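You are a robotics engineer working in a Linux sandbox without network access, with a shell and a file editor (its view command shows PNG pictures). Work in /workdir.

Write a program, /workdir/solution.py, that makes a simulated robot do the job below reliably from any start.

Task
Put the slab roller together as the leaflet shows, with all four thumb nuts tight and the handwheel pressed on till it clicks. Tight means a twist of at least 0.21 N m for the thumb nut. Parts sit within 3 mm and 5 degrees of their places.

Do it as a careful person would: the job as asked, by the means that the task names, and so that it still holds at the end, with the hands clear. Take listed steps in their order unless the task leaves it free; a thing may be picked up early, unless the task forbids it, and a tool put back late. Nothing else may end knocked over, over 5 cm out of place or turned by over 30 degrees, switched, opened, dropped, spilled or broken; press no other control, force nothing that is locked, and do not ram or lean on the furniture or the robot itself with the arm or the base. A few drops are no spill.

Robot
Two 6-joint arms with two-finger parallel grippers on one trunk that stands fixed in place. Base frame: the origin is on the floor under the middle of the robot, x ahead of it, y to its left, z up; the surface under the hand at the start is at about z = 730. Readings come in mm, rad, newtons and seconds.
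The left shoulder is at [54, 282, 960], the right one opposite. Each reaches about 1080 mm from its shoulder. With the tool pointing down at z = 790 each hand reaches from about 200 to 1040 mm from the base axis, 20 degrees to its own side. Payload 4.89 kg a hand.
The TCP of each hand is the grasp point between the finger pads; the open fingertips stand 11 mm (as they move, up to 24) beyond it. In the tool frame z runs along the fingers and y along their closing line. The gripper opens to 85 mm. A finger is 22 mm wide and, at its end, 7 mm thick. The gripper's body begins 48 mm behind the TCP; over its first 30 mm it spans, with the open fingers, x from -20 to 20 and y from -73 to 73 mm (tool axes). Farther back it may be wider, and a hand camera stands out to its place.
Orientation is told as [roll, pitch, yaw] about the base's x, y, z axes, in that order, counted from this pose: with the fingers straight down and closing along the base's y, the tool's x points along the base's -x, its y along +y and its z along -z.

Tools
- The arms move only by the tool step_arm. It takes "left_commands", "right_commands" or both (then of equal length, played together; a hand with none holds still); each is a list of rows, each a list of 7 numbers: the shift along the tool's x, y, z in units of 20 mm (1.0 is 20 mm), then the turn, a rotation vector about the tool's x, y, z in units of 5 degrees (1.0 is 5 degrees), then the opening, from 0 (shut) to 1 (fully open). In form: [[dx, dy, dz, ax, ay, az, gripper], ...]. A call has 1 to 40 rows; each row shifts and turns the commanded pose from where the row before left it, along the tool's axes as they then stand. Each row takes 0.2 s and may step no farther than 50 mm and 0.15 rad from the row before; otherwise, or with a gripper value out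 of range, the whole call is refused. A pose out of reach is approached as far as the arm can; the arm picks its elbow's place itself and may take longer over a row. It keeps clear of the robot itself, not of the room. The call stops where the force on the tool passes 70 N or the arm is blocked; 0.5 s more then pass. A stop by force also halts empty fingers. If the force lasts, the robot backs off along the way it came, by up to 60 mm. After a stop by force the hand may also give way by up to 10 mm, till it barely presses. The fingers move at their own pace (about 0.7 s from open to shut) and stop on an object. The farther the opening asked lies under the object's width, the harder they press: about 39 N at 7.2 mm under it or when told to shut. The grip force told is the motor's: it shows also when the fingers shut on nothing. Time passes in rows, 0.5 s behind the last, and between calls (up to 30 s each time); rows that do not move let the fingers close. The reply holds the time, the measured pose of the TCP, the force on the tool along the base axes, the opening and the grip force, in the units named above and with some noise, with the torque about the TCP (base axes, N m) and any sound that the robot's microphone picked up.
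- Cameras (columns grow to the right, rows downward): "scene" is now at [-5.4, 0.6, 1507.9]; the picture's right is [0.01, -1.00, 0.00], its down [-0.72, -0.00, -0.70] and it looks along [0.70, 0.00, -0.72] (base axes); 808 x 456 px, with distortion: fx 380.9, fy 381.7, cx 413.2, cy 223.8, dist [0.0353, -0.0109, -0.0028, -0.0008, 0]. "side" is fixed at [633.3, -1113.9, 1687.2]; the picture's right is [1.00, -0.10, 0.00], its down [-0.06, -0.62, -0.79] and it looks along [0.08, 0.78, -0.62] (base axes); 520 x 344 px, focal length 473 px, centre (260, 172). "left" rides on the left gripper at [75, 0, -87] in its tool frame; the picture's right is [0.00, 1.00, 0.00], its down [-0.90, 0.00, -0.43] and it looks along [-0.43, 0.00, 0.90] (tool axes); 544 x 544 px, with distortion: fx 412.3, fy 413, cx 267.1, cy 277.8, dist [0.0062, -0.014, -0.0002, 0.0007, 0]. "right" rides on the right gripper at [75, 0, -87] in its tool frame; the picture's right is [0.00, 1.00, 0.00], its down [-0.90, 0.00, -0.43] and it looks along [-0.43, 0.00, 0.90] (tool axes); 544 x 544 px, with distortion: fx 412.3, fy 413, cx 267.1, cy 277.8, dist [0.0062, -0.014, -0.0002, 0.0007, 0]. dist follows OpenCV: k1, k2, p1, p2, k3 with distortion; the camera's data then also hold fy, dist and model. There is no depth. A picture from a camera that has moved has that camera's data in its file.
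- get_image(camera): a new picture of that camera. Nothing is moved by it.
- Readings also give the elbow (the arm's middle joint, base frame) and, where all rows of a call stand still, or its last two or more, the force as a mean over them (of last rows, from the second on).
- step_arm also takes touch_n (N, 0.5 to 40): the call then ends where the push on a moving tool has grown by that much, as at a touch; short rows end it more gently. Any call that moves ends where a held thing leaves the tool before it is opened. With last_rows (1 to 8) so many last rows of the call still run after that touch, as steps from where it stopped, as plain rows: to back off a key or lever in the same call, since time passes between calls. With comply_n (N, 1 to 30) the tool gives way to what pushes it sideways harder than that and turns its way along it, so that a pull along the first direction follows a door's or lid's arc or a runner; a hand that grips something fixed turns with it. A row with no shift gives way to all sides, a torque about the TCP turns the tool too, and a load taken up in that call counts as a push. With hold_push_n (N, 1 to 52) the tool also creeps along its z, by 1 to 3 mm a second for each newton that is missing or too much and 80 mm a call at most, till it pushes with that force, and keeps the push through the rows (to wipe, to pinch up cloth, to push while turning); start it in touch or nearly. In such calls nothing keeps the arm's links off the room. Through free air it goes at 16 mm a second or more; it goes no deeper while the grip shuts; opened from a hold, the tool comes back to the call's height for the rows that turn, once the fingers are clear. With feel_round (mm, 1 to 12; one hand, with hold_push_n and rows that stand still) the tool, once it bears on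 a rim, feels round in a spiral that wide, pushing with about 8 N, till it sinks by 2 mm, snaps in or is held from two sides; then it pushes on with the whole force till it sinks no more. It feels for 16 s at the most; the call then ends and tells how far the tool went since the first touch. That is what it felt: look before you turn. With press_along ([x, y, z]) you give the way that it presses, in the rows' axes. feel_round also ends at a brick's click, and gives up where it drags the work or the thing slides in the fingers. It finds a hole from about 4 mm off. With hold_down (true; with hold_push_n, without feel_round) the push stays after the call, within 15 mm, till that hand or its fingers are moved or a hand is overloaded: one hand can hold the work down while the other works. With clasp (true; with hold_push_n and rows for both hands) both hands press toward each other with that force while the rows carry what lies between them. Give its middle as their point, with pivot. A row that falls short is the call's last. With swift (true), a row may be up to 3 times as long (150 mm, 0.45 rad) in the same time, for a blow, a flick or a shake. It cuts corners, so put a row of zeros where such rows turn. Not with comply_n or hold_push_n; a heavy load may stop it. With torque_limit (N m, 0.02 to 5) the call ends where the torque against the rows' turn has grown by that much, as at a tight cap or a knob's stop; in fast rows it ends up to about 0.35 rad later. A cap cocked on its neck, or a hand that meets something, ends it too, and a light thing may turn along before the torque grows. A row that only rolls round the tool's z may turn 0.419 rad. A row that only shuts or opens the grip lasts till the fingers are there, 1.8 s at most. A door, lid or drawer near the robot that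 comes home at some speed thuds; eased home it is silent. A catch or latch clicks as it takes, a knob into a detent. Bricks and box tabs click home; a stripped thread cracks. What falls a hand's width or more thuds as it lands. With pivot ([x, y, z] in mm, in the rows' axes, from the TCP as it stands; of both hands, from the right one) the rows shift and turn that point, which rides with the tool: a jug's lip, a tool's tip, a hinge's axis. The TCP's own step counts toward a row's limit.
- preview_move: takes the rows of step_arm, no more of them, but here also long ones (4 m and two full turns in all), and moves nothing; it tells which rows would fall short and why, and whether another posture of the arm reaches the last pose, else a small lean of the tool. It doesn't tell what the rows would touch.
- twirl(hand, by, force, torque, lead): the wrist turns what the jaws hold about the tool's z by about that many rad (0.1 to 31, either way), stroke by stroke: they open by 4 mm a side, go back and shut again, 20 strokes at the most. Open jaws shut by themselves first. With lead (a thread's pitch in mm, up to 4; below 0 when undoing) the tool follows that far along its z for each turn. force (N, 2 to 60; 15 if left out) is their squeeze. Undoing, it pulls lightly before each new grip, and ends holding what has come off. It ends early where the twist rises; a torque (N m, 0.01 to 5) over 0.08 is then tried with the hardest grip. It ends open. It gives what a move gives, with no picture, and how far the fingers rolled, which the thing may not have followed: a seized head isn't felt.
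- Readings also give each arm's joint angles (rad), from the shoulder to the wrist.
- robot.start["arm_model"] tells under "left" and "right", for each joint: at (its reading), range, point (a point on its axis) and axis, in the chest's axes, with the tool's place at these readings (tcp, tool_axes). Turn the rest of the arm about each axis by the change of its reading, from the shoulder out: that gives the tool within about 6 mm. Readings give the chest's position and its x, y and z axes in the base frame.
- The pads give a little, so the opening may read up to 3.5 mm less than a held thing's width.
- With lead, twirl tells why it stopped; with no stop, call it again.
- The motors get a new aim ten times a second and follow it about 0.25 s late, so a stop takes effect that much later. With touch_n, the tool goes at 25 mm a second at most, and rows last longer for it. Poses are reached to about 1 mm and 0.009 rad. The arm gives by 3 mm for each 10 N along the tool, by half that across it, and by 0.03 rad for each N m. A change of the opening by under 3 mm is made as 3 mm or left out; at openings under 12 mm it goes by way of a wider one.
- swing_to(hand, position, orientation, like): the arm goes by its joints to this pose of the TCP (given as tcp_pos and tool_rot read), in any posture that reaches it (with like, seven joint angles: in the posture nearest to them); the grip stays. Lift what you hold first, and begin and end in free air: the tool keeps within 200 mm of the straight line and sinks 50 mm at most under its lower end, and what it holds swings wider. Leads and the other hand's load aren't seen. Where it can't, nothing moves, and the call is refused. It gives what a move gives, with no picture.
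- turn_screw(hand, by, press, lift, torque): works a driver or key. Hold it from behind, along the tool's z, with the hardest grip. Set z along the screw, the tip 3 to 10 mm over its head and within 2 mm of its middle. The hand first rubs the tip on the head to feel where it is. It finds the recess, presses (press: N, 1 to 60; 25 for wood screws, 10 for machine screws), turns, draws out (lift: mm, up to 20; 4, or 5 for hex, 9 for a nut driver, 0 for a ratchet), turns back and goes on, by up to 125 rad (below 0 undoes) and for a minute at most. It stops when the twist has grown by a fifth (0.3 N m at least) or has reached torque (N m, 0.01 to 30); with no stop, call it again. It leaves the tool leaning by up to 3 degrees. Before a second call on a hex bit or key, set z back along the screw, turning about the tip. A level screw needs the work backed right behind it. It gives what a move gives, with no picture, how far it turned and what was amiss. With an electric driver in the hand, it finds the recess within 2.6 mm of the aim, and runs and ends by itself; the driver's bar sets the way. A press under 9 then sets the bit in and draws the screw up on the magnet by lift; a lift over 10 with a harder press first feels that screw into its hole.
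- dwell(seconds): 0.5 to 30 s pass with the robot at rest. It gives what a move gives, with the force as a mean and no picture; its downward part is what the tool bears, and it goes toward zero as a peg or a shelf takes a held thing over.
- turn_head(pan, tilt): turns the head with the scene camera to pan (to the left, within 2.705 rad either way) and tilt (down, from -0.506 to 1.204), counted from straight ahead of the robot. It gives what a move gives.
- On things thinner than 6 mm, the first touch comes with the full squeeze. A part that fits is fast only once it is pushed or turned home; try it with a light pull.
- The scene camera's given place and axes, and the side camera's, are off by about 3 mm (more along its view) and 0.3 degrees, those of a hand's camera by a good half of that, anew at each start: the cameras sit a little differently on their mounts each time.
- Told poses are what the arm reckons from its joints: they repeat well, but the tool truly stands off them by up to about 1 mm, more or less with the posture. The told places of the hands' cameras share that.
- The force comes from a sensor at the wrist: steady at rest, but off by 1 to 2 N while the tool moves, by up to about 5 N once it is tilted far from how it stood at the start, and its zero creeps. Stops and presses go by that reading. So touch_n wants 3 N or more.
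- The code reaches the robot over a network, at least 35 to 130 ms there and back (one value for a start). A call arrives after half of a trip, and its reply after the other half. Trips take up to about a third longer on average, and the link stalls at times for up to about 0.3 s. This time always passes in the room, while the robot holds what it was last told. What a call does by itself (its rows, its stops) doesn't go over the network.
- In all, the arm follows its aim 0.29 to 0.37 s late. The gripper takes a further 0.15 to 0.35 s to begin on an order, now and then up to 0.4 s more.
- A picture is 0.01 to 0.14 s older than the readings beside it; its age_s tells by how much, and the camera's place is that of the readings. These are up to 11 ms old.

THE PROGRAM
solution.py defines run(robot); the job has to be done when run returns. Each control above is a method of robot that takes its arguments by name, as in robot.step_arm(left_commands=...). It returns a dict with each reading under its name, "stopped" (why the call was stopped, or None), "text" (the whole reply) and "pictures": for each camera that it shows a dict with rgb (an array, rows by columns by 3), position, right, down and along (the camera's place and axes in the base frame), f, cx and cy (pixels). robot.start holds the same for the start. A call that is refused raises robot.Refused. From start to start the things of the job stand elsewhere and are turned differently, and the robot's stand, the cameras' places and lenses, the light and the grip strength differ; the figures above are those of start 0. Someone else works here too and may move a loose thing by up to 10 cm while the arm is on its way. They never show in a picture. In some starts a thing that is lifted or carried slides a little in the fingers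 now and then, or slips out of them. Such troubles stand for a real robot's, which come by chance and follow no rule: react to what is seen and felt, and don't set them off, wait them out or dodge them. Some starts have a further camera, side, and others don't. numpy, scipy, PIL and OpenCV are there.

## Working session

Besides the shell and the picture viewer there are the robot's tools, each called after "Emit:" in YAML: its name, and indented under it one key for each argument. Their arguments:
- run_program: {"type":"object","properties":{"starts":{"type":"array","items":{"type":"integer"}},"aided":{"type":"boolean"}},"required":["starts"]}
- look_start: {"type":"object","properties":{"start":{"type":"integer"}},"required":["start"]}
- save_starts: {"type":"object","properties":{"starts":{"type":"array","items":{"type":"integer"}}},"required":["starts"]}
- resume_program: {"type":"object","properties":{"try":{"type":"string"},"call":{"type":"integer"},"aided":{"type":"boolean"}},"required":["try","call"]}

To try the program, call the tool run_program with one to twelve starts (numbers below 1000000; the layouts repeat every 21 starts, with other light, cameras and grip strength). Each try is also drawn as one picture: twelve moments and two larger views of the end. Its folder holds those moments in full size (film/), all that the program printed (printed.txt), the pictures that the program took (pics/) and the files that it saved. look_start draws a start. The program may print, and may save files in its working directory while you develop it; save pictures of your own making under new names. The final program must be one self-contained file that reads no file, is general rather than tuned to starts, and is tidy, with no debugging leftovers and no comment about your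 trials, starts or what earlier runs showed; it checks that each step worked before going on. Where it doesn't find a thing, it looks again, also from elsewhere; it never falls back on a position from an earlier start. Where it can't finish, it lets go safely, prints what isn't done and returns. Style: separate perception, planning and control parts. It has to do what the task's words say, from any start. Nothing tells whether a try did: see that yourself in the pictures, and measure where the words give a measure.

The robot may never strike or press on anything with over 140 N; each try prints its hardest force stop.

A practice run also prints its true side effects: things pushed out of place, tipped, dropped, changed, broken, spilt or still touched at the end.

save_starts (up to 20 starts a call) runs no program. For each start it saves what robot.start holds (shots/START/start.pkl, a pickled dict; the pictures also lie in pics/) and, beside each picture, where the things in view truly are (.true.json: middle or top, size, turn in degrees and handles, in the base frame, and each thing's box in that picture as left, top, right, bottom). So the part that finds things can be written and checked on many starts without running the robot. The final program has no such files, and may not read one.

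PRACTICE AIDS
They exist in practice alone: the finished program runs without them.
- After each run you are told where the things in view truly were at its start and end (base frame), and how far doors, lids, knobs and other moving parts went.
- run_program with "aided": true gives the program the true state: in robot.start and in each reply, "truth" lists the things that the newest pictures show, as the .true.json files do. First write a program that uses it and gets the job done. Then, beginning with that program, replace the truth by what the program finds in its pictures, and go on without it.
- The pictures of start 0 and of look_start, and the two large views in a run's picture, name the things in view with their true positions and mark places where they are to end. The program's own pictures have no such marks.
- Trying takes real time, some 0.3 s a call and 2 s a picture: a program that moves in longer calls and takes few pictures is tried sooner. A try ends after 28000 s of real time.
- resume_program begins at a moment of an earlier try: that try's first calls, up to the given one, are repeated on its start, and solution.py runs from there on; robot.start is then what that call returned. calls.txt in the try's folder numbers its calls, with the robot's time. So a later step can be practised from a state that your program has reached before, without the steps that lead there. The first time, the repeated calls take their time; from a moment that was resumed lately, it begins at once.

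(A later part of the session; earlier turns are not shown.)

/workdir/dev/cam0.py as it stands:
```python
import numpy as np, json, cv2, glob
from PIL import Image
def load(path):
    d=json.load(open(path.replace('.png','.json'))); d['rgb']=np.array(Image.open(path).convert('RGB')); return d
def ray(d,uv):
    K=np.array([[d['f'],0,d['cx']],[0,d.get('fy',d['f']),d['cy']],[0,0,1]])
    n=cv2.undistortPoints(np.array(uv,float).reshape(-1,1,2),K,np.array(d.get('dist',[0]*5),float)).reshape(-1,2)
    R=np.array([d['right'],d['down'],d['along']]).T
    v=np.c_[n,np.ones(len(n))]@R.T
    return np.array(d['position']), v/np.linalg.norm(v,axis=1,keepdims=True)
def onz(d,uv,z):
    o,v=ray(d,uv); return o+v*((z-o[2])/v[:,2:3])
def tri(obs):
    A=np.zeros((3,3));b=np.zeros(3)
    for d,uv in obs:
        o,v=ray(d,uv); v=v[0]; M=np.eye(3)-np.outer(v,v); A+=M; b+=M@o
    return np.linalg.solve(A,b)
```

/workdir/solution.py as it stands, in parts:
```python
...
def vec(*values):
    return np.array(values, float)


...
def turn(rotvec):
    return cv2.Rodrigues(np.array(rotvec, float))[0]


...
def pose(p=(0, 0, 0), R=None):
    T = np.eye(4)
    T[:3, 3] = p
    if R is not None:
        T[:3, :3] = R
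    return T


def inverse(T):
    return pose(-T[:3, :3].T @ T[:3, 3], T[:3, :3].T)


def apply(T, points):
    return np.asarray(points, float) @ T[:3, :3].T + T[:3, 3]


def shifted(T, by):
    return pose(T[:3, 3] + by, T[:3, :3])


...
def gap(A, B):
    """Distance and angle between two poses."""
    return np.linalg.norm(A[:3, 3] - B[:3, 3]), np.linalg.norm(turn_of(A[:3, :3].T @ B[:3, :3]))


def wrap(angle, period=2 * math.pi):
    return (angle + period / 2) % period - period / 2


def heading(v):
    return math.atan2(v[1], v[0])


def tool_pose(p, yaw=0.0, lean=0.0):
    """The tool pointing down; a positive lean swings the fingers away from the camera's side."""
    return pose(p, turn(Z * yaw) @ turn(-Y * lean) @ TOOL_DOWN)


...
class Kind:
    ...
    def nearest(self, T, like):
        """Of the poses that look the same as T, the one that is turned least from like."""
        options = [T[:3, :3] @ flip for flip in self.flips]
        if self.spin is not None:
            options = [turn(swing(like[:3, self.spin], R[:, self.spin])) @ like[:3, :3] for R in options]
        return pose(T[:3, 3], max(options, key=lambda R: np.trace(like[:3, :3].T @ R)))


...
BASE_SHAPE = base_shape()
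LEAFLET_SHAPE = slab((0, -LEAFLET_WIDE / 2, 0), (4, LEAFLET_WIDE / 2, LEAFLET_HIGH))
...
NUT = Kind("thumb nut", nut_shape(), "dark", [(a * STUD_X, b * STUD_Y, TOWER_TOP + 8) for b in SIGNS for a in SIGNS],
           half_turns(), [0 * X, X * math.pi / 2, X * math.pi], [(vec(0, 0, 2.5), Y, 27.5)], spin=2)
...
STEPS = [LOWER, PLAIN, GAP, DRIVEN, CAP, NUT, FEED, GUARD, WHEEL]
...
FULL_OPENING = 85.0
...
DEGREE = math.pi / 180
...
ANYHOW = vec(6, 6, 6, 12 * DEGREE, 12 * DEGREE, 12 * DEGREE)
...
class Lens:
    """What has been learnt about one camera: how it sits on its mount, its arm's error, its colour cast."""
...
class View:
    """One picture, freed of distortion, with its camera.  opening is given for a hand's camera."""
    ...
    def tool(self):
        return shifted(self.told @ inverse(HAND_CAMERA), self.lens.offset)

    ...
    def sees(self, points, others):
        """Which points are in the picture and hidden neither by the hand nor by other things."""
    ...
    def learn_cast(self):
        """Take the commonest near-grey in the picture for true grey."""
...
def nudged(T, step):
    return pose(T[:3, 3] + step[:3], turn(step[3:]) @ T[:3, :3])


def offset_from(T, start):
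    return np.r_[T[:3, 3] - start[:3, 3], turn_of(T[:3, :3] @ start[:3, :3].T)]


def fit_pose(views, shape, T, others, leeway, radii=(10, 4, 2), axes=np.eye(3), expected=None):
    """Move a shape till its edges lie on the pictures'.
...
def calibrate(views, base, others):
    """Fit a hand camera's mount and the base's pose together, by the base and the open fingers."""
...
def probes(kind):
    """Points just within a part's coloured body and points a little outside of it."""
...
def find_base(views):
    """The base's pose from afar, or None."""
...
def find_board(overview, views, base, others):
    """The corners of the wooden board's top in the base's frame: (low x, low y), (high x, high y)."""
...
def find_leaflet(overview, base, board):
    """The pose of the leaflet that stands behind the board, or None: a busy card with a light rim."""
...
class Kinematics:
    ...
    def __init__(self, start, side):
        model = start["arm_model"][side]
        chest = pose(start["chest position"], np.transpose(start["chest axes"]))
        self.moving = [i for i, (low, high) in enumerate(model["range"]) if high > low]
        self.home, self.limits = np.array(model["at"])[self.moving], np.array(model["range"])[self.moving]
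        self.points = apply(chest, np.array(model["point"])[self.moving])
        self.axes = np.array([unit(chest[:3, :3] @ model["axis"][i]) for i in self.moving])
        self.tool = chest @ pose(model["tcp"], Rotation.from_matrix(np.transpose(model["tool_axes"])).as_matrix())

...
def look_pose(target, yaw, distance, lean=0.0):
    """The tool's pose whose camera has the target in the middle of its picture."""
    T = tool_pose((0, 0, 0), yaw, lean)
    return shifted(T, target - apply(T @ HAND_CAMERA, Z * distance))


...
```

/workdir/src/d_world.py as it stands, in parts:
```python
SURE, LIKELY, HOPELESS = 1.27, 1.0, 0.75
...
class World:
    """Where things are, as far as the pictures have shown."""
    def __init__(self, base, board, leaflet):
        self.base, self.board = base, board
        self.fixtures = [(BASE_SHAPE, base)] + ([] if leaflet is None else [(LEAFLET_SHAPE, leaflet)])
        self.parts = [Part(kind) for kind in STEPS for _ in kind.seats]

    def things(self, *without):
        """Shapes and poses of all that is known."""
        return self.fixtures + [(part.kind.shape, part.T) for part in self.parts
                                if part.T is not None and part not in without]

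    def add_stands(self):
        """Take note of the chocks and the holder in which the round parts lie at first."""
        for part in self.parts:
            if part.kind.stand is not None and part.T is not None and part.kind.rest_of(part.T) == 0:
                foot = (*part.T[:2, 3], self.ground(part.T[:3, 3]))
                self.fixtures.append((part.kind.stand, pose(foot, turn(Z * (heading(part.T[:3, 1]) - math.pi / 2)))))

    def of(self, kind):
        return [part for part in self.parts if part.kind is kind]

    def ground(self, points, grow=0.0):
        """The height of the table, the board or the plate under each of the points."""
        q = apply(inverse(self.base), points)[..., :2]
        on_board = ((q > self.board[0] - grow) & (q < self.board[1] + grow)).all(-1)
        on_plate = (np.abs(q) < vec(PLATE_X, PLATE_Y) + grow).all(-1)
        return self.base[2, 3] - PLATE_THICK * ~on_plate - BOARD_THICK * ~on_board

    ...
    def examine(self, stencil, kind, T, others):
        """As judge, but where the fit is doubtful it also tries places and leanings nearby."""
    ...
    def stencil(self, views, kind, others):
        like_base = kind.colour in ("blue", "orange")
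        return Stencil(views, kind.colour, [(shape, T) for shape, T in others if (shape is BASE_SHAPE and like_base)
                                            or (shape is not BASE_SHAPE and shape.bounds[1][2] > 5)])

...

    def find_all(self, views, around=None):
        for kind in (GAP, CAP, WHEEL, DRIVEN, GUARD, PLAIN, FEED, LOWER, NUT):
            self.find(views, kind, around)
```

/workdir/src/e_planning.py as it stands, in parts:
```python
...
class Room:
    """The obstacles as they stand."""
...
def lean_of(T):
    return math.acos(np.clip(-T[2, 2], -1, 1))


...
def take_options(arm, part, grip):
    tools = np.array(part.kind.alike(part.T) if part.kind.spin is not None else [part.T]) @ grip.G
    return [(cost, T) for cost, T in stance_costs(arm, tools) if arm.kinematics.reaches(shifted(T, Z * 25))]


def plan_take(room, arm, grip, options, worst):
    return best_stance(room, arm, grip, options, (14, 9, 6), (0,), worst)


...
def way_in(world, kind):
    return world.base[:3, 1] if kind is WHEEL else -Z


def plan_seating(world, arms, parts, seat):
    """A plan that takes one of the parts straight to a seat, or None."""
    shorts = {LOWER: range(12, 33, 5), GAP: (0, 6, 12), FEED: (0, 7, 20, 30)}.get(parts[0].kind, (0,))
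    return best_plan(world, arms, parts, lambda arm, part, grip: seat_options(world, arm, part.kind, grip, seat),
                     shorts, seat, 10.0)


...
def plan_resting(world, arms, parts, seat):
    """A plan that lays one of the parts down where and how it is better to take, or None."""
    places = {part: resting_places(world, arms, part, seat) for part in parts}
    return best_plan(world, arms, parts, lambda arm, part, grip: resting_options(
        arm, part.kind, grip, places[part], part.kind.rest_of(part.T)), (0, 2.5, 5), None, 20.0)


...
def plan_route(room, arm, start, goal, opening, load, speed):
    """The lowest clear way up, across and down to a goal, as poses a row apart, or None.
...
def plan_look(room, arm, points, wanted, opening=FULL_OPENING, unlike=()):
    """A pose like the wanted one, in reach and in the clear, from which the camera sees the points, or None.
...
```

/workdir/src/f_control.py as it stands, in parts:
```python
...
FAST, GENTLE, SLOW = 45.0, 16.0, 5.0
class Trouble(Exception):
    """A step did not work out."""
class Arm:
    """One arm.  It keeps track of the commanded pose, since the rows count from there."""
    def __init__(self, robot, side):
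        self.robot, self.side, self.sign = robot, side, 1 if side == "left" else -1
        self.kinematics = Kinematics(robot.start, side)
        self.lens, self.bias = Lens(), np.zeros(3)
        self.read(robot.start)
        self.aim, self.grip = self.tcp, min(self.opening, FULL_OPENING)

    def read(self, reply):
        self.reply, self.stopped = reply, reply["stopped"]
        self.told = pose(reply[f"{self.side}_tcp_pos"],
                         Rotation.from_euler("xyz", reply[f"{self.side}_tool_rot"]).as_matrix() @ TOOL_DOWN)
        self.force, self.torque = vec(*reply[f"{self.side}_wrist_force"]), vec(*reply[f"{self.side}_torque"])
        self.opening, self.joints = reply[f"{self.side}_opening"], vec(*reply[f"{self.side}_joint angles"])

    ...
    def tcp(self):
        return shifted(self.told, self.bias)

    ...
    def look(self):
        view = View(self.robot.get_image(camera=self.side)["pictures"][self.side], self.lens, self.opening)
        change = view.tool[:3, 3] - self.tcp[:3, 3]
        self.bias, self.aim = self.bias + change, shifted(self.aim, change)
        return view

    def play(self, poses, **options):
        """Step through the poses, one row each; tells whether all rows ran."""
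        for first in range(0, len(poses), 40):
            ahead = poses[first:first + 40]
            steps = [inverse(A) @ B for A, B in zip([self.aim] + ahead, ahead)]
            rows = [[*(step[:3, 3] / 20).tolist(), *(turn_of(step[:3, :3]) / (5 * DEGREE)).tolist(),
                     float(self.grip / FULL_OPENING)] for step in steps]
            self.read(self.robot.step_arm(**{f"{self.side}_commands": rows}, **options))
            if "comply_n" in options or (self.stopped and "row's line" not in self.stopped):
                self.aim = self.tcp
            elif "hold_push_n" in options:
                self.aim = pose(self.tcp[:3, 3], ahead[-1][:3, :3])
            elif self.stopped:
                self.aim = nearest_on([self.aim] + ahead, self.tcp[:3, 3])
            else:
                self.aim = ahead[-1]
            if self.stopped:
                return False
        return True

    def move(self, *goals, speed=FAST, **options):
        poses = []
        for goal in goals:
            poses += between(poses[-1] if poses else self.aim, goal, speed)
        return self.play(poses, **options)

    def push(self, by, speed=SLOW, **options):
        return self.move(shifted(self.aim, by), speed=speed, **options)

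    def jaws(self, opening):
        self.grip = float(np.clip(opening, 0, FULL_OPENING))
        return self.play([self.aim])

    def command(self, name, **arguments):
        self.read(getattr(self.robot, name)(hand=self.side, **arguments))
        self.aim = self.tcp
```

```bash
cd /workdir; python - <<'EOF'
import re
s=open('src/f_control.py').read()
s=s.replace("""        self.aim, self.grip = self.tcp, min(self.opening, FULL_OPENING)
""","""        self.aim, self.grip = self.tcp, min(self.opening, FULL_OPENING)
        self.parked, self.part, self.held = False, None, None  # held is the part's pose in the tool's frame
""")
s=s.replace("""            else:
                self.aim = ahead[-1]
            if self.stopped:
""","""            elif np.linalg.norm(self.force) > 9:
                self.aim = ahead[-1]
            else:
                distance, angle = gap(self.tcp, ahead[-1])
                self.aim = nudged(ahead[-1], offset_from(self.tcp, ahead[-1]) * (1 if distance > 4 or angle > 0.03 else 0.3))
            note_call(self, ahead[-1], options)
            if self.stopped:
""")
s=s.replace("""    def jaws(self, opening):""","""    def settle(self, goal, within=0.5):
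        \"\"\"Go to a pose nearby, and make up for what the joints leave over.\"\"\"
        self.move(goal, speed=GENTLE)
        for _ in range(4):
            error = offset_from(goal, self.tcp)
            if self.stopped or (np.linalg.norm(error[:3] * (1, 1, 0.4)) < within and np.linalg.norm(error[3:]) < 0.008):
                break
            self.play([nudged(self.aim, 0.75 * error)])
        return not self.stopped

    def jaws(self, opening):""")
s=s.replace("""        self.aim = self.tcp

""","""        self.aim = self.tcp
        note_call(self, self.aim, arguments)

""") if s.endswith("self.aim = self.tcp\n\n") and False else s
s=s.rstrip('\n')+"\n        note_call(self, self.aim, arguments)\n\n\n"
open('src/f_control.py','w').write(s)
EOF
cat > src/g_job.py <<'EOF'
PARK = vec(380, 540, 1080)
SURVEY = (((-10, 290, -14), 0, 480), ((40, 0, 0), -90, 430), ((0, 300, -14), 50, 430))
IN_HAND = vec(3, 0.4, 2, 0.6 * DEGREE, 3 * DEGREE, 0.6 * DEGREE)
LOOK_BACK = 68.0


class Job:
    """The steps of the leaflet, each with its checks."""

    def __init__(self, robot):
        self.robot, self.world, self.scene_lens = robot, None, Lens()
        self.arms = [Arm(robot, side) for side in ("left", "right")]

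    # ---- Getting about ----------------------------------------------------------------

    def travel(self, arm, goal):
        """Move through free air; the other arm first gets out of the way."""
        for other in self.arms:
            if other is not arm:
                self.park(other)
        arm.parked = False
        self.follow_route(arm, goal)

    def follow_route(self, arm, goal):
        load = None if arm.part is None else (arm.part.kind.shape, arm.held)
        route = plan_route(Room(self.world, arm.part), arm, arm.aim, goal, arm.opening, load, FAST)
        if route is None:
            raise Trouble("there is no clear way")
        if not arm.play(route):
            raise Trouble(f"a move was stopped: {arm.stopped}")

    def park(self, arm):
        if not arm.parked:
            self.follow_route(arm, tool_pose(PARK * (1, arm.sign, 1)))
            arm.parked = True

    # ---- Looking ----------------------------------------------------------------------

    def overview(self):
        return View(self.robot.get_image(camera="scene")["pictures"]["scene"], self.scene_lens)

    def look_at(self, arm, points, wanted, *without, unlike=()):
        T = plan_look(Room(self.world, *without), arm, points, wanted, arm.opening, unlike)
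        if T is None:
            return None
        self.travel(arm, T)
        return arm.look()

    def look_around(self, arm, sights):
        views = []
        for target, yaw, distance in sights:
            target = apply(self.world.base, vec(*target) * (1, arm.sign, 1))
            views.append(self.look_at(arm, target[None], look_pose(target, arm.sign * yaw * DEGREE, distance)))
        return [view for view in views if view is not None]

    def survey(self):
        """Find the base, learn how the cameras sit, and find the parts."""
        for arm in self.arms:
            above = shifted(arm.aim, Z * max(0, PARK[2] - arm.aim[2, 3]))
            arm.grip, arm.parked = FULL_OPENING, True
            arm.move(above, tool_pose(PARK * (1, arm.sign, 1)))
        scene = self.overview()
        scene.learn_cast()
        rough = find_base([scene])
        if rough is None:
            raise Trouble("the base is not to be seen")
        self.world = World(rough, find_board(scene, [scene], rough, []), None)
        views, bases = [], []
        for arm in self.arms:
            own = self.look_around(arm, SURVEY)
            own[0].learn_cast()
            bases.append(calibrate(own, find_base(own), [])[0])
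            views += own
        base = pose(np.mean(bases, 0)[:3, 3], turn(Z * heading(np.mean(bases, 0)[:3, 0])))
        for lens, seen in zip([arm.lens for arm in self.arms] + [self.scene_lens], bases + [rough]):
            lens.offset = (base - seen)[:3, 3]
        board = find_board(scene, views, base, [(BASE_SHAPE, base)])
        self.world = World(base, board, find_leaflet(scene, base, board))
        self.world.find_all(views)
        self.world.add_stands()
        note("survey", base[:3, 3], [part.kind.name for part in self.world.parts if part.T is None])

    def search_near(self, place):
        """Look again around a place where things are not as they were thought to be."""
        arm = min(self.arms, key=lambda arm: np.linalg.norm(arm.kinematics.shoulder - place) + 150 * arm.parked)
        target, views = vec(*place[:2], self.world.ground(place)), []
        for yaw in (0, -70 * arm.sign):
            views.append(self.look_at(arm, target[None] + Z * 15, look_pose(target, yaw * DEGREE, 360)))
        views = [view for view in views if view is not None]
        self.world.review(views)
        self.world.find_all(views, place)

    def search_everywhere(self, attempt):
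        sights = [((x + 90 * (attempt % 2), y, z), yaw + 40 * attempt, distance) for (x, y, z), yaw, distance in SURVEY]
        views = [view for arm in self.arms for view in self.look_around(arm, sights)]
        self.world.review(views)
        self.world.find_all(views)

    # ---- Taking and laying down -------------------------------------------------------

    def take(self, plan):
        arm, part, kind, world = plan.arm, plan.part, plan.part.kind, self.world
        arm.grip = plan.take.opening
        view = self.look_at(arm, apply(part.T, probes(kind)[0]), plan.take.tool @ pose(-Z * LOOK_BACK), part)
        others = world.things(part)
        score, T = world.examine(world.stencil([view], kind, others), kind, part.T, others)
        note("close look", kind.name, round(score, 2), offset_from(kind.nearest(T, part.T), part.T))
        if score < LIKELY or gap(T, part.T)[0] > 15:
            place, part.T = part.T[:3, 3], None
            raise Trouble(f"the {kind.name} is not where it was", place)
        part.T = kind.nearest(T, part.T)
        stance = plan_take(Room(world, part), arm, plan.grip, take_options(arm, part, plan.grip), np.inf)
        if stance is None:
            raise Trouble(f"the {kind.name} cannot be taken that way")
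        arm.grip = stance.opening
        self.travel(arm, stance.tool @ pose(-Z * 35))
        arm.settle(stance.tool @ pose(-Z * 35), 1.0)
        if not arm.push(stance.tool[:3, 3] - arm.tcp[:3, 3], touch_n=6):
            arm.push(-arm.tcp[:3, 2] * 40, GENTLE)
            raise Trouble(f"the fingers met something at the {kind.name}", part.T[:3, 3])
        held = inverse(arm.tcp) @ kind.nearest(part.T, arm.tcp @ inverse(plan.grip.G))
        arm.jaws(0)
        if not -4 < arm.opening - plan.grip.width < 2:
            arm.jaws(stance.opening)
            arm.push(-arm.tcp[:3, 2] * 40, GENTLE)
            raise Trouble(f"the fingers missed the {kind.name}", part.T[:3, 3])
        arm.part, arm.held = part, inverse(plan.grip.G)
        arm.held[[0, 2], 3] = held[[0, 2], 3]
        arm.push(Z * 25, 8.0)
        self.check_hold(arm, plan)

    def check_hold(self, arm, plan):
        if not -4 < arm.opening - plan.grip.width < 2:
            arm.part.T, arm.part = None, None
            raise Trouble(f"the {plan.part.kind.name} has left the fingers", arm.tcp[:3, 3])

    def sight_held(self, arm, view):
        kind = arm.part.kind
        T, share = fit_pose([view], kind.shape, view.tool @ arm.held, self.world.things(arm.part), IN_HAND,
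                            (14, 8, 4, 2), view.tool[:3, :3])
        note("in hand", round(share, 2), offset_from(inverse(view.tool) @ T, arm.held) * (1, 1, 1, 57, 57, 57))
        if share > 0.4:
            arm.held = inverse(view.tool) @ T

    def sight_base(self, arm, view):
        """The base's pose as this arm meets it here."""
        world = self.world
        others = world.things(arm.part)[1:] + ([] if arm.part is None else [(arm.part.kind.shape, view.tool @ arm.held)])
        T, share = fit_pose([view], BASE_SHAPE, world.base, others, vec(1, 1, 0.4, 1e-4, 1e-4, 0.2 * DEGREE), (8, 4, 2))
        note("base", round(share, 2), offset_from(T, world.base) * (1, 1, 1, 57, 57, 57))
        return T if share > 0.4 else world.base

    def let_go(self, arm, opening):
        arm.jaws(opening)
        arm.part.T, arm.part = arm.tcp @ arm.held, None
        arm.push(-arm.tcp[:3, 2] * LOOK_BACK, GENTLE)

    def lay_down(self, plan):
        arm, part = plan.arm, plan.part
        self.travel(arm, shifted(plan.put.tool, Z * 20))
        arm.push(-Z * 21, touch_n=4)
        self.let_go(arm, plan.put.opening)

    # ---- Fitting ----------------------------------------------------------------------

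    def mount(self, plan):
        arm, part, kind, world = plan.arm, plan.part, plan.part.kind, self.world
        way, short = way_in(world, kind), plan.put.short
        self.travel(arm, shifted(plan.put.tool, -way * (kind.entry + 12 - short)))
        self.check_hold(arm, plan)
        view = arm.look()
        self.sight_held(arm, view)
        seat = self.sight_base(arm, view) @ plan.seat
        goal = kind.nearest(seat, arm.tcp @ arm.held) @ inverse(arm.held)
        arm.settle(shifted(goal, -way * (kind.entry + 3)))

        def to_go():
            return (goal - arm.tcp)[:3, 3] @ way

        if kind is NUT:
            self.screw_on(arm, goal)
        else:
            for attempt in range(4):
                arm.push(way * (to_go() - short + (0 if short else 1.5)), touch_n=6, comply_n=3)
                note("to go", round(to_go(), 1), "aside", (arm.tcp - goal)[:3, 3])
                if to_go() < short + 2.0:
                    break
                arm.play([arm.aim] * 2, hold_push_n=10, feel_round=4, press_along=(way @ arm.tcp[:3, :3]).tolist())
        self.let_go(arm, plan.put.opening)
        view = arm.look()
        T, share = fit_pose([view], kind.shape, kind.nearest(seat, part.T), world.things(part), ANYHOW / 4)
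        note("seated", round(share, 2), offset_from(T, kind.nearest(seat, T)) * (1, 1, 1, 57, 57, 57))
        part.T, part.seat = world.base @ plan.seat, plan.seat

    def screw_on(self, arm, goal):
        arm.push(-Z * 20, touch_n=5)
        note("to go", (arm.tcp - goal)[:3, 3])
        for _ in range(4):
            arm.command("twirl", by=31.0, force=20, torque=0.3, lead=1.25)
            note(arm.reply["text"], (arm.tcp - goal)[:3, 3])
            if "twist" in arm.reply["text"]:
                break

    def fit(self, kind, seat):
        world, rests = self.world, 0
        for attempt in range(6):
            try:
                parts = [part for part in world.of(kind) if part.T is not None and part.seat is None]
                if not parts:
                    self.search_everywhere(attempt)
                    continue
                plan = plan_seating(world, self.arms, parts, seat)
                if plan is None or (plan.cost > 7 and not rests):
                    plan = plan_resting(world, self.arms, parts, seat) or plan
                if plan is None:
                    raise Trouble(f"no hand can take the {kind.name}", parts[0].T[:3, 3])
                note_plan(plan)
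                self.take(plan)
                if plan.seat is not None:
                    return self.mount(plan)
                self.lay_down(plan)
                rests += 1
            except Trouble as trouble:
                note("TROUBLE", trouble)
                if len(trouble.args) > 1:
                    self.search_near(trouble.args[1])
        raise Trouble(f"the {kind.name} could not be fitted")

    def assemble(self):
        for kind in STEPS:
            for seat in kind.seats:
                if not any(part.seat is not None and gap(part.seat, seat)[0] < 1 for part in self.world.of(kind)):
                    self.fit(kind, seat)
                    note_state(self)
        for arm in self.arms:
            self.park(arm)


def run(robot):
    job = Job(robot)
    try:
        job.survey()
        note_state(job)
        job.assemble()
    except Trouble as trouble:
        print("Not done:", trouble.args[0])
EOF
python - <<'EOF'
s=open('/workdir/src/d_world.py').read()
s=s.replace('''    def find_all(self''','''    def review(self, views):
        """Forget the loose parts that the views would show if they were still there."""
        for part in self.parts:
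            if part.T is not None and part.seat is None:
                others, points = self.things(part), apply(part.T, probes(part.kind)[0])
                showing = [view for view in views if view.sees(points, others).mean() > 0.7]
                if showing:
                    score, T = self.examine(self.stencil(showing, part.kind, others), part.kind, part.T, others)
                    part.T = T if score > LIKELY else None

    def find_all(self''')
open('/workdir/src/d_world.py','w').write(s)
EOF
cat > dev/wrap.py <<'EOF'


# ---------------- dev wrapper ----------------
import pickle, base64, time, traceback, zlib
np.set_printoptions(precision=2, suppress=True, linewidth=220)
_LOG = open('log.txt', 'w'); _N = [0]; _T0 = time.time()
def note(*a): print(f'   ', *a, file=_LOG, flush=True)
def note_call(arm, goal, options):
    r = arm.reply; heard = [l for l in r['text'].splitlines() if l.startswith('heard') or 'tool went' in l]
    print(f"#{_N[0]} {r['t']:.1f} {arm.side[0]} {arm.tcp[:3,3].round(1)} e{(arm.tcp-goal)[:3,3].round(1)} r{(offset_from(arm.tcp,goal)[3:]*57.3).round(1)} F{arm.force} M{arm.torque} o{arm.opening}/{arm.grip:.0f}",
          {k: v for k, v in options.items() if k != 'press_along'} or '', (arm.stopped or '')[:150], *heard, file=_LOG, flush=True)
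def note_plan(P):
    g = P.grip
    print(f'PLAN {P.part.kind.name} {"seat" if P.seat is not None else "REST"} {P.arm.side} c{P.cost:.1f} g{g.cost:.1f} w{g.width} take {P.take.cost:.1f} l{lean_of(P.take.tool)/DEGREE:.0f} o{P.take.opening-g.width:.0f} put {P.put.cost:.1f} l{lean_of(P.put.tool)/DEGREE:.0f} s{P.put.short} from {P.part.T[:3,3].round()} real {time.time()-_T0:.0f} cpu {time.process_time():.0f}', file=_LOG, flush=True)
_SHAPES = {'base': BASE_SHAPE, 'leaflet': LEAFLET_SHAPE, **{k.name: k.stand for k in STEPS if k.stand is not None}}
_START = {}
def state_of(job):
    w = job.world; names = {id(v): k for k, v in _SHAPES.items()}
    return dict(start=_START, n=_N[0], base=w.base, board=w.board, fixtures=[(names[id(s)], T) for s, T in w.fixtures],
                parts=[{k: v for k, v in vars(p).items() if k != 'kind'} for p in w.parts], scene=vars(job.scene_lens),
                arms=[dict(lens=vars(a.lens), bias=a.bias, parked=a.parked, grip=a.grip, aim=a.aim) for a in job.arms])
def note_state(job):
    pickle.dump(state_of(job), open(f'state{_N[0]:04d}.pkl', 'wb')); print('STATE', _N[0], file=_LOG, flush=True)
def restore(job, s):
    w = job.world = World(s['base'], s['board'], None); w.fixtures = [(_SHAPES[k], T) for k, T in s['fixtures']]
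    for p, d in zip(w.parts, s['parts']): vars(p).update(d)
    vars(job.scene_lens).update(s['scene'])
    for a, d in zip(job.arms, s['arms']):
        vars(a.lens).update(d['lens']); a.bias, a.parked, a.grip, a.aim = d['bias'], d['parked'], d['grip'], d['aim']
class _Proxy:
    def __init__(s, robot): s._r = robot; s.start = robot.start; s.Refused = robot.Refused
    def __getattr__(s, name):
        f = getattr(s._r, name)
        def call(**k):
            _N[0] += 1; return f(**k)
        return call
_look = Arm.look
def _saving_look(arm):
    v = _look(arm); print(f'#{_N[0]} look {arm.side} bias {arm.bias}', file=_LOG, flush=True)
    if _JOB[0].world is not None:
        pickle.dump(dict(side=arm.side, opening=v.opening, told=v.told, state=state_of(_JOB[0]), held=arm.held, part=None if arm.part is None else _JOB[0].world.parts.index(arm.part)), open(f'look{_N[0]:04d}.pkl', 'wb'))
    return v
Arm.look = _saving_look
_JOB = [None]; _init = Job.__init__
def _job_init(self, robot): _init(self, robot); _JOB[0] = self
Job.__init__ = _job_init
_run = run
def run(robot):
    p = _Proxy(robot)
    try:
        if RESUME:
            s = pickle.loads(zlib.decompress(base64.b64decode(RESUME))); p.start = {**s['start'], **{k: v for k, v in robot.start.items() if k not in s['start']}}
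            _START.update(s['start']); _N[0] = s['n']
            def resumed(self): restore(self, s)
            Job.survey = resumed
        else:
            _START.update({k: robot.start[k] for k in ('arm_model', 'chest position', 'chest axes')})
        _run(p)
    except Exception:
        traceback.print_exc(); traceback.print_exc(file=_LOG)
    print('calls', _N[0], 'real %.0f cpu %.0f' % (time.time() - _T0, time.process_time()), file=_LOG, flush=True)
EOF
cat > build.py <<'EOF'
"""build.py [dev [state.pkl] [extra.py]] | final"""
import sys, glob, re, base64, zlib
src = ''.join(open(f).read() for f in sorted(glob.glob('/workdir/src/[a-y]_*.py')))
if sys.argv[1] == 'final':
    src = ''.join(l for l in src.splitlines(True) if not re.match(r'\s*note(_\w+)?\(', l))
else:
    st = [a for a in sys.argv[2:] if a.endswith('.pkl')]
    src += '\nRESUME = %r\n' % (base64.b64encode(zlib.compress(open(st[0], 'rb').read())).decode() if st else None)
    src += open('/workdir/dev/wrap.py').read()
    for a in sys.argv[2:]:
        if a.endswith('.py'): src += '\n' + open(a).read()
compile(src, 'solution.py', 'exec'); open('/workdir/solution.py', 'w').write(src); print(len(src.splitlines()), 'lines')
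EOF
cat >> dev/sol.py <<'EOF'
def note_call(*a): pass
def note_plan(*a): pass
def note_state(*a): pass
EOF
python build.py dev; cd dev; python t_find.py 007_start14 007_start12 007_start0 007_start11
```

```text
1809 lines
007_start14 [array([-0.69, -0.36, -0.82]), array([ 0.7 ,  0.78, -0.05])] [array([-0.05, -0.12,  0.01]), array([-0.01, -0.05, -0.04])] [-194.52 -427.11  153.88  451.35] 2.2 7.2
   low 0.6/1.2 | low 0.9/0.1 | pla 0.4/0.2 | gap 0.8/0.3 | gap 0.9/0.2 | dri 1.0/0.0 | bea 0.8/0.3 | bea 0.9/0.3 | thu 4.3/81.7 | thu 1.1/4.3 | thumb at [  64. -314.   -6.] axis [ 0. -0.  1.] | thu 0.6/0.1 | fee 1.5/0.5 | fee 0.9/0.4 | fee 0.5/0.2 | fee 1.3/0.6 | gua 0.9/0.5 | handw at [  87. -366.   40.] axis [ 0.  1. -0.]
007_start12 [array([ 0.79,  0.33, -0.13]), array([0.5 , 0.33, 0.32])] [array([-0.03, -0.22, -0.  ]), array([-0.14, -0.08,  0.02])] [-194.4  -426.7   153.81  451.28] 2.3 3.0
   low 0.4/0.5 | low 0.5/0.3 | pla 1.2/0.2 | gap 0.5/0.4 | gap 0.3/0.2 | dri 1.2/0.4 | bea 0.5/0.2 | bea 0.8/0.9 | thu 0.9/0.2 | thu 1.2/0.1 | thu 0.5/0.0 | thumb at [ 198. -263.  -18.] axis [-0.  0.  1.] | fee 0.9/0.6 | fee 0.8/0.6 | fee 0.4/0.1 | fee 0.6/0.4 | gua 0.5/0.6 | handw at [  88. -366.   40.] axis [-0.  1. -0.]
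007_start0 [array([-0.28, -0.41, -0.33]), array([0.38, 0.67, 0.01])] [array([-0.05, -0.13, -0.05]), array([-0.03, -0.05, -0.07])] [-194.49 -426.94  153.93  451.39] 2.0 4.3
   low 0.9/0.2 | low 0.7/0.4 | pla 0.6/0.2 | gap 0.6/0.5 | gap 0.7/0.4 | dri 0.5/0.1 | bea 0.3/0.5 | bea 0.7/0.2 | thu 3.1/69.3 | thumb at [ 173. -304.  -14.] axis [-0.33 -0.53  0.78] | thu 0.3/0.2 | thu 0.3/0.3 | fee 0.3/0.4 | fee 0.4/0.4 | fee 0.9/0.1 | fee 0.4/0.4 | gua 0.7/0.3 | handw at [  86. -366.   40.] axis [-0.  1. -0.]
007_start11 [array([ 0.79, -0.85, -0.25]), array([0.9 , 0.47, 0.27])] [array([-0.04, -0.22, -0.15]), array([-0.04, -0.18, -0.02])] [-204.   -427.21  154.1   451.3 ] 2.1 3.1
   low 1.0/0.4 | low 0.9/0.2 | pla 1.4/0.1 | gap 1.0/0.4 | gap 1.1/0.4 | dri 1.4/0.0 | bea 0.9/0.2 | bea 1.3/0.2 | thumb at [  55. -257.   -6.] axis [ 0. -0.  1.] | thu 2.7/111.7 | thu 0.9/0.1 | thu 0.9/0.1 | fee 1.8/0.4 | fee 1.8/0.7 | fee 1.4/0.2 | fee 2.1/0.4 | gua 1.0/0.6 | handw at [  87. -366.   41.] axis [ 0.  1. -0.]
```

Emit:
run_program:
  starts: [1]

```text
start 1: the program ran to its end; ended at 1355 s after 374 calls; force stops 0; side effects: none; picture: runs/008_start1/film.png
truly, at the start (base frame, mm): lower bearing block middle [518.0, 208.0, 758.0], turned 82.0 degrees; lower bearing block middle [683.0, 223.0, 758.0], turned -90.0 degrees; gap block middle [490.0, 37.0, 767.0], turned 176.0 degrees; gap block middle [661.0, 273.0, 767.0], turned 72.0 degrees; bearing cap middle [464.0, 294.0, 767.0], turned -170.0 degrees; bearing cap middle [683.0, 329.0, 767.0], turned -90.0 degrees; plain roller middle [509.0, -197.0, 764.0], turned 180.0 degrees; driven roller middle [584.0, -218.0, 764.0], turned 180.0 degrees; feed roller middle [514.0, 437.0, 755.0], turned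 180.0 degrees; feed roller middle [576.0, 437.0, 755.0], turned 180.0 degrees; feed roller middle [638.0, 437.0, 755.0], turned 180.0 degrees; feed roller middle [700.0, 437.0, 755.0], turned 180.0 degrees; guard bar middle [650.0, -205.0, 748.0], turned -90.0 degrees; thumb nut middle [860.0, -22.0, 738.0], turned 121.0 degrees; thumb nut middle [773.0, -250.0, 750.0], turned 50.0 degrees; thumb nut middle [824.0, -115.0, 741.0], turned 134.0 degrees
truly, at the end (base frame, mm): lower bearing block middle [658.0, -28.0, 772.0], turned 89.0 degrees; lower bearing block middle [658.0, 156.0, 772.0], turned -90.0 degrees; gap block middle [658.0, -28.0, 813.0], turned -90.0 degrees; gap block middle [658.0, 156.0, 813.0], turned 90.0 degrees; bearing cap middle [658.0, -28.0, 864.0], turned -90.0 degrees; bearing cap middle [658.0, 155.0, 864.0], turned -90.0 degrees; plain roller middle [657.0, 64.0, 787.0], turned 0.0 degrees; driven roller middle [658.0, 44.0, 838.0], turned 180.0 degrees; feed roller middle [603.0, 64.0, 796.0], turned 0.0 degrees; feed roller middle [713.0, 62.0, 796.0], turned 180.0 degrees; feed roller middle [558.0, 63.0, 796.0], turned 180.0 degrees; feed roller middle [758.0, 63.0, 796.0], turned 180.0 degrees; guard bar middle [659.0, 64.0, 885.0], turned -90.0 degrees; thumb nut middle [694.0, -28.0, 887.0], turned 68.0 degrees; thumb nut middle [622.0, -28.0, 887.0], turned -80.0 degrees; thumb nut middle [694.0, 156.0, 887.0], turned 131.0 degrees
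```

```bash
cd /workdir; cat runs/008_start1/printed.txt | tail -5; grep -c . runs/008_start1/log.txt; cut -c1-250 runs/008_start1/log.txt | sed -n 1,110p
```

```text
833
#1 2.1 l [ 379.5  539.2 1079.4] e[-0.5 -0.8 -0.6] r[-0.2 -0.2 -0. ] F[0.1 0.3 0. ] M[-0.02 -0.02  0.  ] o85.2/85  
#2 5.1 r [ 379.  -539.9 1080.4] e[-1.   0.1  0.4] r[ 0.2 -0.1  0.1] F[ 0.2  0.4 -0.2] M[-0.04  0.04 -0.01] o85.2/85  
#4 7.7 l [ 519.1  351.7 1088.7] e[-0.1  0.  -0.3] r[ 0.1  0.1 -0. ] F[-0.1  0.4 -0.1] M[-0.06  0.01 -0.01] o85.2/85  
#5 look left bias [-0.88  0.8   0.13]
#6 10.8 l [ 699.4  171.8 1057.9] e[-0.6  0.1 -0.7] r[ 0.1  0.2 -0.3] F[ 0.4 -0.6  0.4] M[ 0.06  0.06 -0.02] o85.2/85  
#7 look left bias [ 0.    1.12 -0.08]
#8 15.1 l [ 590.   277.9 1043.8] e[-0.1  0.6 -0.1] r[0.2 0.  0.3] F[-0.3 -0.4 -0.5] M[ 0.05 -0.05  0.  ] o85.2/85  
#9 look left bias [-1.28  0.14  0.45]
#10 18.5 l [ 379.5  539.5 1080.4] e[-0.5 -0.5  0.4] r[-0.1 -0.1 -0.1] F[ 0.8 -1.2 -1.1] M[ 0.16  0.11 -0.03] o85.2/85  
#11 21.7 r [ 517.2 -229.4 1090.1] e[-0.3 -1.1 -0.3] r[-0. -0. -0.] F[ 0.1 -0.3 -0.4] M[ 0.05  0.01 -0.01] o85.2/85  
#12 look right bias [ 0.4  -0.34 -0.3 ]
#13 24.8 r [ 700.4  -49.2 1057.6] e[ 0.4 -0.7 -1. ] r[-0.4  0.1 -0.2] F[0.6 0.6 0.4] M[-0.09  0.08  0.  ] o85.2/85  
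#14 look right bias [ 0.38 -0.09 -0.21]
#15 29.9 r [ 589.  -154.5 1044.3] e[ 0.7 -0.5 -1. ] r[ 0.2 -0.2  0.1] F[ 0.3  0.6 -0.4] M[-0.07  0.04  0.  ] o85.2/85  
#16 look right bias [ 0.13 -0.19  0.14]
    find gap block 0.88 1.54 [  2.89 210.33  10.99]
    find gap block 0.94 1.5 [-168.38  -26.17   10.93]
    find bearing cap 0.82 1.44 [-194.01  231.49    6.28]
    find bearing cap 0.76 1.54 [ 24.72 266.24   5.69]
    find handwheel 0.81 1.26 [  86.66 -365.99   40.97]
    find handwheel 0.32 0.53 [ 126.29 -366.53   40.65]
    find handwheel 0.45 0.7 [  90.18 -354.58   37.59]
    find driven roller 0.84 1.39 [ -73.4  -259.95    8.29]
    find guard bar 0.95 1.43 [  -8.15 -267.99   -7.52]
    find plain roller 0.67 1.35 [-148.49 -260.23    7.95]
    find feed roller 0.92 1.42 [-82.04 374.18  -0.26]
    find feed roller 0.92 1.38 [-19.72 374.01  -1.04]
    find feed roller 0.9 1.3 [ 42.92 374.63  -2.37]
    find feed roller 0.92 1.47 [-144.03  373.43   -0.16]
    find lower bearing block 0.8 1.47 [ 24.89 160.21   1.26]
    find lower bearing block 0.69 1.52 [-140.21  145.25    1.22]
    find thumb nut 0.74 1.35 [ 165.78 -269.46  -14.97]
    find thumb nut 0.71 1.42 [ 165.44 -177.61  -14.81]
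    find thumb nut 0.61 1.52 [201.87 -84.7  -17.83]
    find thumb nut 0.68 1.53 [ 114.85 -312.47   -5.31]
    survey [657.62  63.08 755.95] []
STATE 16
PLAN lower bearing block seat right c3.2 g0.5 w22.0 take 0.0 l0 o14 put 1.9 l0 s22 from [518. 209. 757.] real 51 cpu 9
#17 40.9 r [518.1 207.8 851. ] e[ 0.8 -0.6 -0.6] r[-0.1 -0.1 -0.1] F[ 0.3  0.4 -0.4] M[-0.06  0.03  0.  ] o36.0/36  
#18 look right bias [-0.11 -0.11 -0.67]
    close look lower bearing block 1.44 [ 0.01 -0.5   0.11 -0.    0.    0.  ]
#19 43.0 r [518.  208.  818.3] e[ 0.3  0.  -0.4] r[ 0.1 -0.   0.2] F[0.2 0.  0.9] M[0.   0.01 0.  ] o36.0/36  
#20 43.9 r [518.  208.  818.3] e[ 0.3  0.  -0.4] r[ 0.1 -0.   0.2] F[-0.1  0.1  0.8] M[ 0.   -0.03  0.01] o36.0/36  
#21 46.1 r [518.3 208.3 783.8] e[ 0.9  0.3 -0.1] r[ 0.2 -0.   0.1] F[-0.4 -0.3 -0.2] M[ 0.04 -0.05  0.01] o36.0/36 {'touch_n': 6} 
#22 47.4 r [518.4 208.4 783.8] e[ 0.7  0.3 -0.1] r[ 0.1 -0.  -0.4] F[0.3 0.1 0.7] M[0.01 0.01 0.01] o22.0/0  
#23 48.9 r [517.9 208.  808.4] e[-0.  -0.2 -0.5] r[ 0.  -0.  -0.3] F[ 0.1 -0.2 -1.3] M[ 0.04  0.01 -0.01] o22.0/0  
#24 52.1 r [658.3 -28.9 949.9] e[0.8 0.  0.5] r[-0.3  0.1 -0.1] F[-0.4  0.3 -0.1] M[-0.04 -0.05  0.02] o22.0/0  
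#25 look right bias [-0.49  0.08 -0.39]
    in hand 0.74 [-0.39  0.02  0.02  0.03  0.11 -0.16]
    base 0.9 [-0.2  -0.18  0.35 -0.   -0.    0.12]
#26 53.2 r [657.6 -28.4 940.3] e[-0.   0.7 -0.6] r[-0.3  0.3 -0.1] F[-1.  -1.  -1.3] M[ 0.15 -0.14  0.01] o22.0/0  
#27 54.1 r [657.7 -29.5 941.3] e[ 0.1 -0.1  0.2] r[ 0.1 -0.  -0.1] F[-0.1 -0.5 -0.9] M[ 0.06 -0.01  0.01] o22.0/0  
#28 59.9 r [658.3 -29.  821.3] e[0.6 0.5 0.6] r[ 0.1 -0.  -0.1] F[-0.8 -0.3 -0.5] M[ 0.05 -0.12  0.  ] o22.0/0 {'touch_n': 6, 'comply_n': 3} 
    to go 22.4 aside [ 0.68  0.12 22.43]
#29 61.0 r [658.3 -29.  821.5] e[0.  0.  0.2] r[ 0.  -0.   0.5] F[-0.5 -0.1  0.5] M[ 0.02 -0.08  0.  ] o30.4/30  
#30 62.7 r [658.  -29.1 888.8] e[ 0.   0.2 -0.6] r[ 0.  -0.   0.3] F[ 0.  -0.2  0. ] M[ 0.04  0.01 -0.01] o30.4/30  
#31 look right bias [-0.22 -0.01 -0.21]
    seated 0.77 [ 0.92  0.01 -1.95  0.18 -0.82 -0.5 ]
STATE 31
PLAN lower bearing block REST right c5.0 g1.6 w22.0 take 1.0 l0 o9 put 1.5 l0 s0 from [683. 223. 757.] real 119 cpu 33
#32 88.6 r [660.7 223.4 851. ] e[-0.2  0.6 -0.7] r[-0.2  0.2 -0.2] F[-0.5  0.1  0.4] M[ 0.   -0.09  0.01] o30.4/31  
#33 look right bias [-0.06 -0.29 -0.54]
    close look lower bearing block 1.49 [ 0.2  -0.1   0.03  0.   -0.    0.  ]
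#34 90.4 r [661.1 222.3 818.1] e[ 0.2 -0.4 -0.6] r[-0.1 -0.1  0.2] F[-0.3  0.3  0.6] M[-0.05 -0.06  0.01] o30.4/31  
#35 91.3 r [661.2 222.4 818.5] e[ 0.3 -0.3 -0.2] r[-0.1 -0.3  0.2] F[-0.4  0.3  0.9] M[-0.05 -0.06  0.  ] o30.4/31  
#36 93.4 r [660.7 223.6 783.4] e[ 0.   0.4 -0.5] r[-0.1 -0.2  0.1] F[-0.7 -0.3 -0.5] M[ 0.05 -0.09  0.01] o30.4/31 {'touch_n': 6} 
#37 94.7 r [660.6 223.6 783.5] e[-0.1  0.3 -0.2] r[-0.1 -0.1  0. ] F[-0.6 -0.4  0.2] M[ 0.06 -0.05  0.02] o22.0/0  
#38 96.4 r [660.2 223.6 808.2] e[-0.5  0.2 -0.5] r[-0.   0.   0.1] F[-0.3  0.6 -1.6] M[-0.08 -0.02 -0.02] o22.0/0  
#39 98.8 r [525.5 276.9 804.7] e[0.1 0.9 0.3] r[ 0.1  0.4 -0.4] F[-0.6  0.5 -0.3] M[-0.08 -0.07  0.02] o22.0/0  
#40 100.5 r [525.5 276.8 784. ] e[0.1 0.5 0.5] r[ 0.1  0.1 -0.3] F[-0.1  0.1  0.7] M[-0.01 -0.06  0.01] o22.0/0 {'touch_n': 4} 
#41 101.8 r [525.5 276.8 783.9] e[0.  0.4 0.2] r[ 0.   0.2 -0.2] F[0.1 0.  0.3] M[0.02 0.01 0.01] o30.4/30  
#42 103.6 r [525.5 276.5 852.2] e[-0.4  0.   0.5] r[ 0.1  0.  -0.1] F[-0.5 -0.2 -0.5] M[ 0.02 -0.09 -0.02] o30.4/30  
PLAN lower bearing block seat right c3.1 g0.0 w22.0 take 0.0 l0 o14 put 2.3 l0 s27 from [545. 288. 758.] real 163 cpu 35
#43 106.8 r [545.  287.3 845.7] e[-0.1 -0.4 -0.3] r[-0.  0. -0.] F[-1.  -0.3  0.3] M[ 0.03 -0.15  0.  ] o36.3/36  
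#44 look right bias [-0.23 -0.16 -0.32]
    close look lower bearing block 1.51 [-0.16  0.01  0.14  0.   -0.   -0.  ]
#45 108.0 r [545.1 287.7 813.9] e[0.5 0.1 0.8] r[-0.1  0.2  0.1] F[-0.2  0.8  1. ] M[-0.12 -0.05 -0.01] o36.3/36  
#46 108.9 r [545.2 287.7 813.8] e[0.6 0.1 0.7] r[-0.1  0.2  0.1] F[-0.1  0.8  0.5] M[-0.12 -0.04  0.01] o36.3/36  
#47 111.2 r [544.  287.8 777.1] e[-0.1  0.2 -0.5] r[-0.1  0.1  0. ] F[-0.3  0.5  0. ] M[-0.06 -0.06  0.02] o36.3/36 {'touch_n': 6} 
#48 112.7 r [544.  287.8 777.2] e[-0.1  0.1 -0.3] r[-0.   0.1  0. ] F[-0.6 -0.3  4.1] M[-0.23  0.32  0.02] o22.0/0  
#49 114.2 r [543.9 287.9 801.8] e[-0.2  0.2 -0.6] r[-0.   0.1  0. ] F[ 0.  -0.2 -0.9] M[ 0.02 -0.01 -0.01] o22.0/0  
#50 116.8 r [656.8 154.1 943.6] e[-1.  -0.9  0.2] r[-0.  -0.2 -0. ] F[ 0.  -0.7 -0.7] M[ 0.11 -0.01  0.  ] o22.0/0  
#51 look right bias [-0.2  -0.05 -0.41]
    in hand 0.73 [-0.34  0.03  0.17  0.05 -0.1   0.04]
    base 0.71 [ 0.16 -0.31  0.58  0.   -0.    0.15]
#52 118.0 r [656.1 154.5 934.7] e[-0.8 -0.2  0.6] r[-0.1 -0.5 -0.1] F[-0.8  0.4 -0.5] M[-0.06 -0.13  0.01] o22.0/0  
#53 118.9 r [657.3 154.3 933.4] e[-0.  -0.4 -0.5] r[-0.2 -0.1 -0.2] F[ 0.1  0.2 -0.3] M[-0.02  0.02  0.  ] o22.0/0  
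#54 119.9 r [657.3 154.4 934.4] e[ 0.3 -0.5  0.1] r[ 0.4 -0.   0.3] F[ 0.2  0.  -0.8] M[0.01 0.01 0.01] o22.0/0  
#55 120.8 r [656.5 154.5 933.8] e[-0.3 -0.4 -0.3] r[0.  0.1 0. ] F[ 0.3 -0.2 -0.7] M[0.04 0.03 0.  ] o22.0/0  
#56 126.2 r [656.5 154.7 818.6] e[-0.2 -0.1 -0.7] r[0.1 0.1 0. ] F[ 0.  -0.4 -0.7] M[ 0.06 -0.04  0.01] o22.0/0 {'touch_n': 6, 'comply_n': 3} 
    to go 26.5 aside [-0.43  0.03 26.47]
#57 127.5 r [656.5 154.7 818.9] e[0.  0.  0.3] r[0. 0. 0.] F[-0.2 -0.1  0.2] M[ 0.   -0.03  0.  ] o30.4/30  
#58 129.2 r [656.3 155.  887. ] e[-0.5  0.3  0.3] r[0. 0. 0.] F[ 0.2  0.  -0.7] M[ 0.    0.01 -0.01] o30.4/30  
#59 look right bias [-0.19 -0.05 -0.5 ]
    seated 0.69 [-0.65  0.85 -1.27  0.82 -0.22 -0.36]
STATE 59
PLAN plain roller seat right c1.2 g0.0 w45.0 take 0.6 l4 o14 put 0.1 l0 s0 from [ 509. -197.  764.] real 206 cpu 36
#60 134.2 r [ 514.6 -197.   840.3] e[0.1 0.3 0.5] r[ 0.1 -0.  -0.1] F[ 0.1 -0.1  1.2] M[ 0.02 -0.01  0.01] o59.2/59  
#61 look right bias [-0.07  0.2  -0.14]
    close look plain roller 1.52 [ 0.48 -0.04  0.3  -0.   -0.    0.  ]
#62 135.7 r [ 511.8 -196.6  808.1] e[-0.7  0.4  0.9] r[-0.2 -0.  -0.1] F[-1.  -0.1  0. ] M[ 0.02 -0.14  0.  ] o59.2/59  
#63 136.6 r [ 512.7 -196.5  807.2] e[ 0.2  0.5 -0. ] r[-0.2 -0.  -0.1] F[-0.7  0.4 -0.1] M[-0.06 -0.12  0.01] o59.2/59  
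#64 138.8 r [ 509.6 -197.7  772.6] e[-0.  -0.4  0.2] r[-0.1 -0.  -0.1] F[-0.2  0.4  0.2] M[-0.06 -0.04  0.01] o59.2/59 {'touch_n': 6} 
#65 140.9 r [ 509.7 -197.7  772.6] e[ 0.1 -0.2  0.2] r[-0.1 -0.  -0.1] F[-0.7  0.6  0.3] M[ 0.29 -0.05  0.06] o45.0/0  
#66 142.4 r [ 509.6 -197.7  797.5] e[-0.  -0.2  0. ] r[-0.1 -0.  -0. ] F[ 0.5  0.  -3.4] M[-0.02  0.06  0.  ] o45.0/0  
#67 146.0 r [656.5  63.6 837.5] e[-1.1  0.5  0.9] r[ 0.2 -0.1  0. ] F[ 0.3 -0.6 -3.7] M[0.07 0.05 0.  ] o45.0/0  
#68 look right bias [-0.15 -0.24 -0.69]
    in hand 0.72 [ 0.66 -0.2   0.89  0.01 -1.5  -0.56]
    base 0.79 [ 0.13 -0.03  0.01  0.   -0.    0.16]
#69 147.2 r [657.8  61.9 828.6] e[-0.1  0.5 -0.1] r[-0.1  0.2 -0.1] F[-0.5  0.2 -4. ] M[-0.03 -0.08  0.01] o45.0/0  
```

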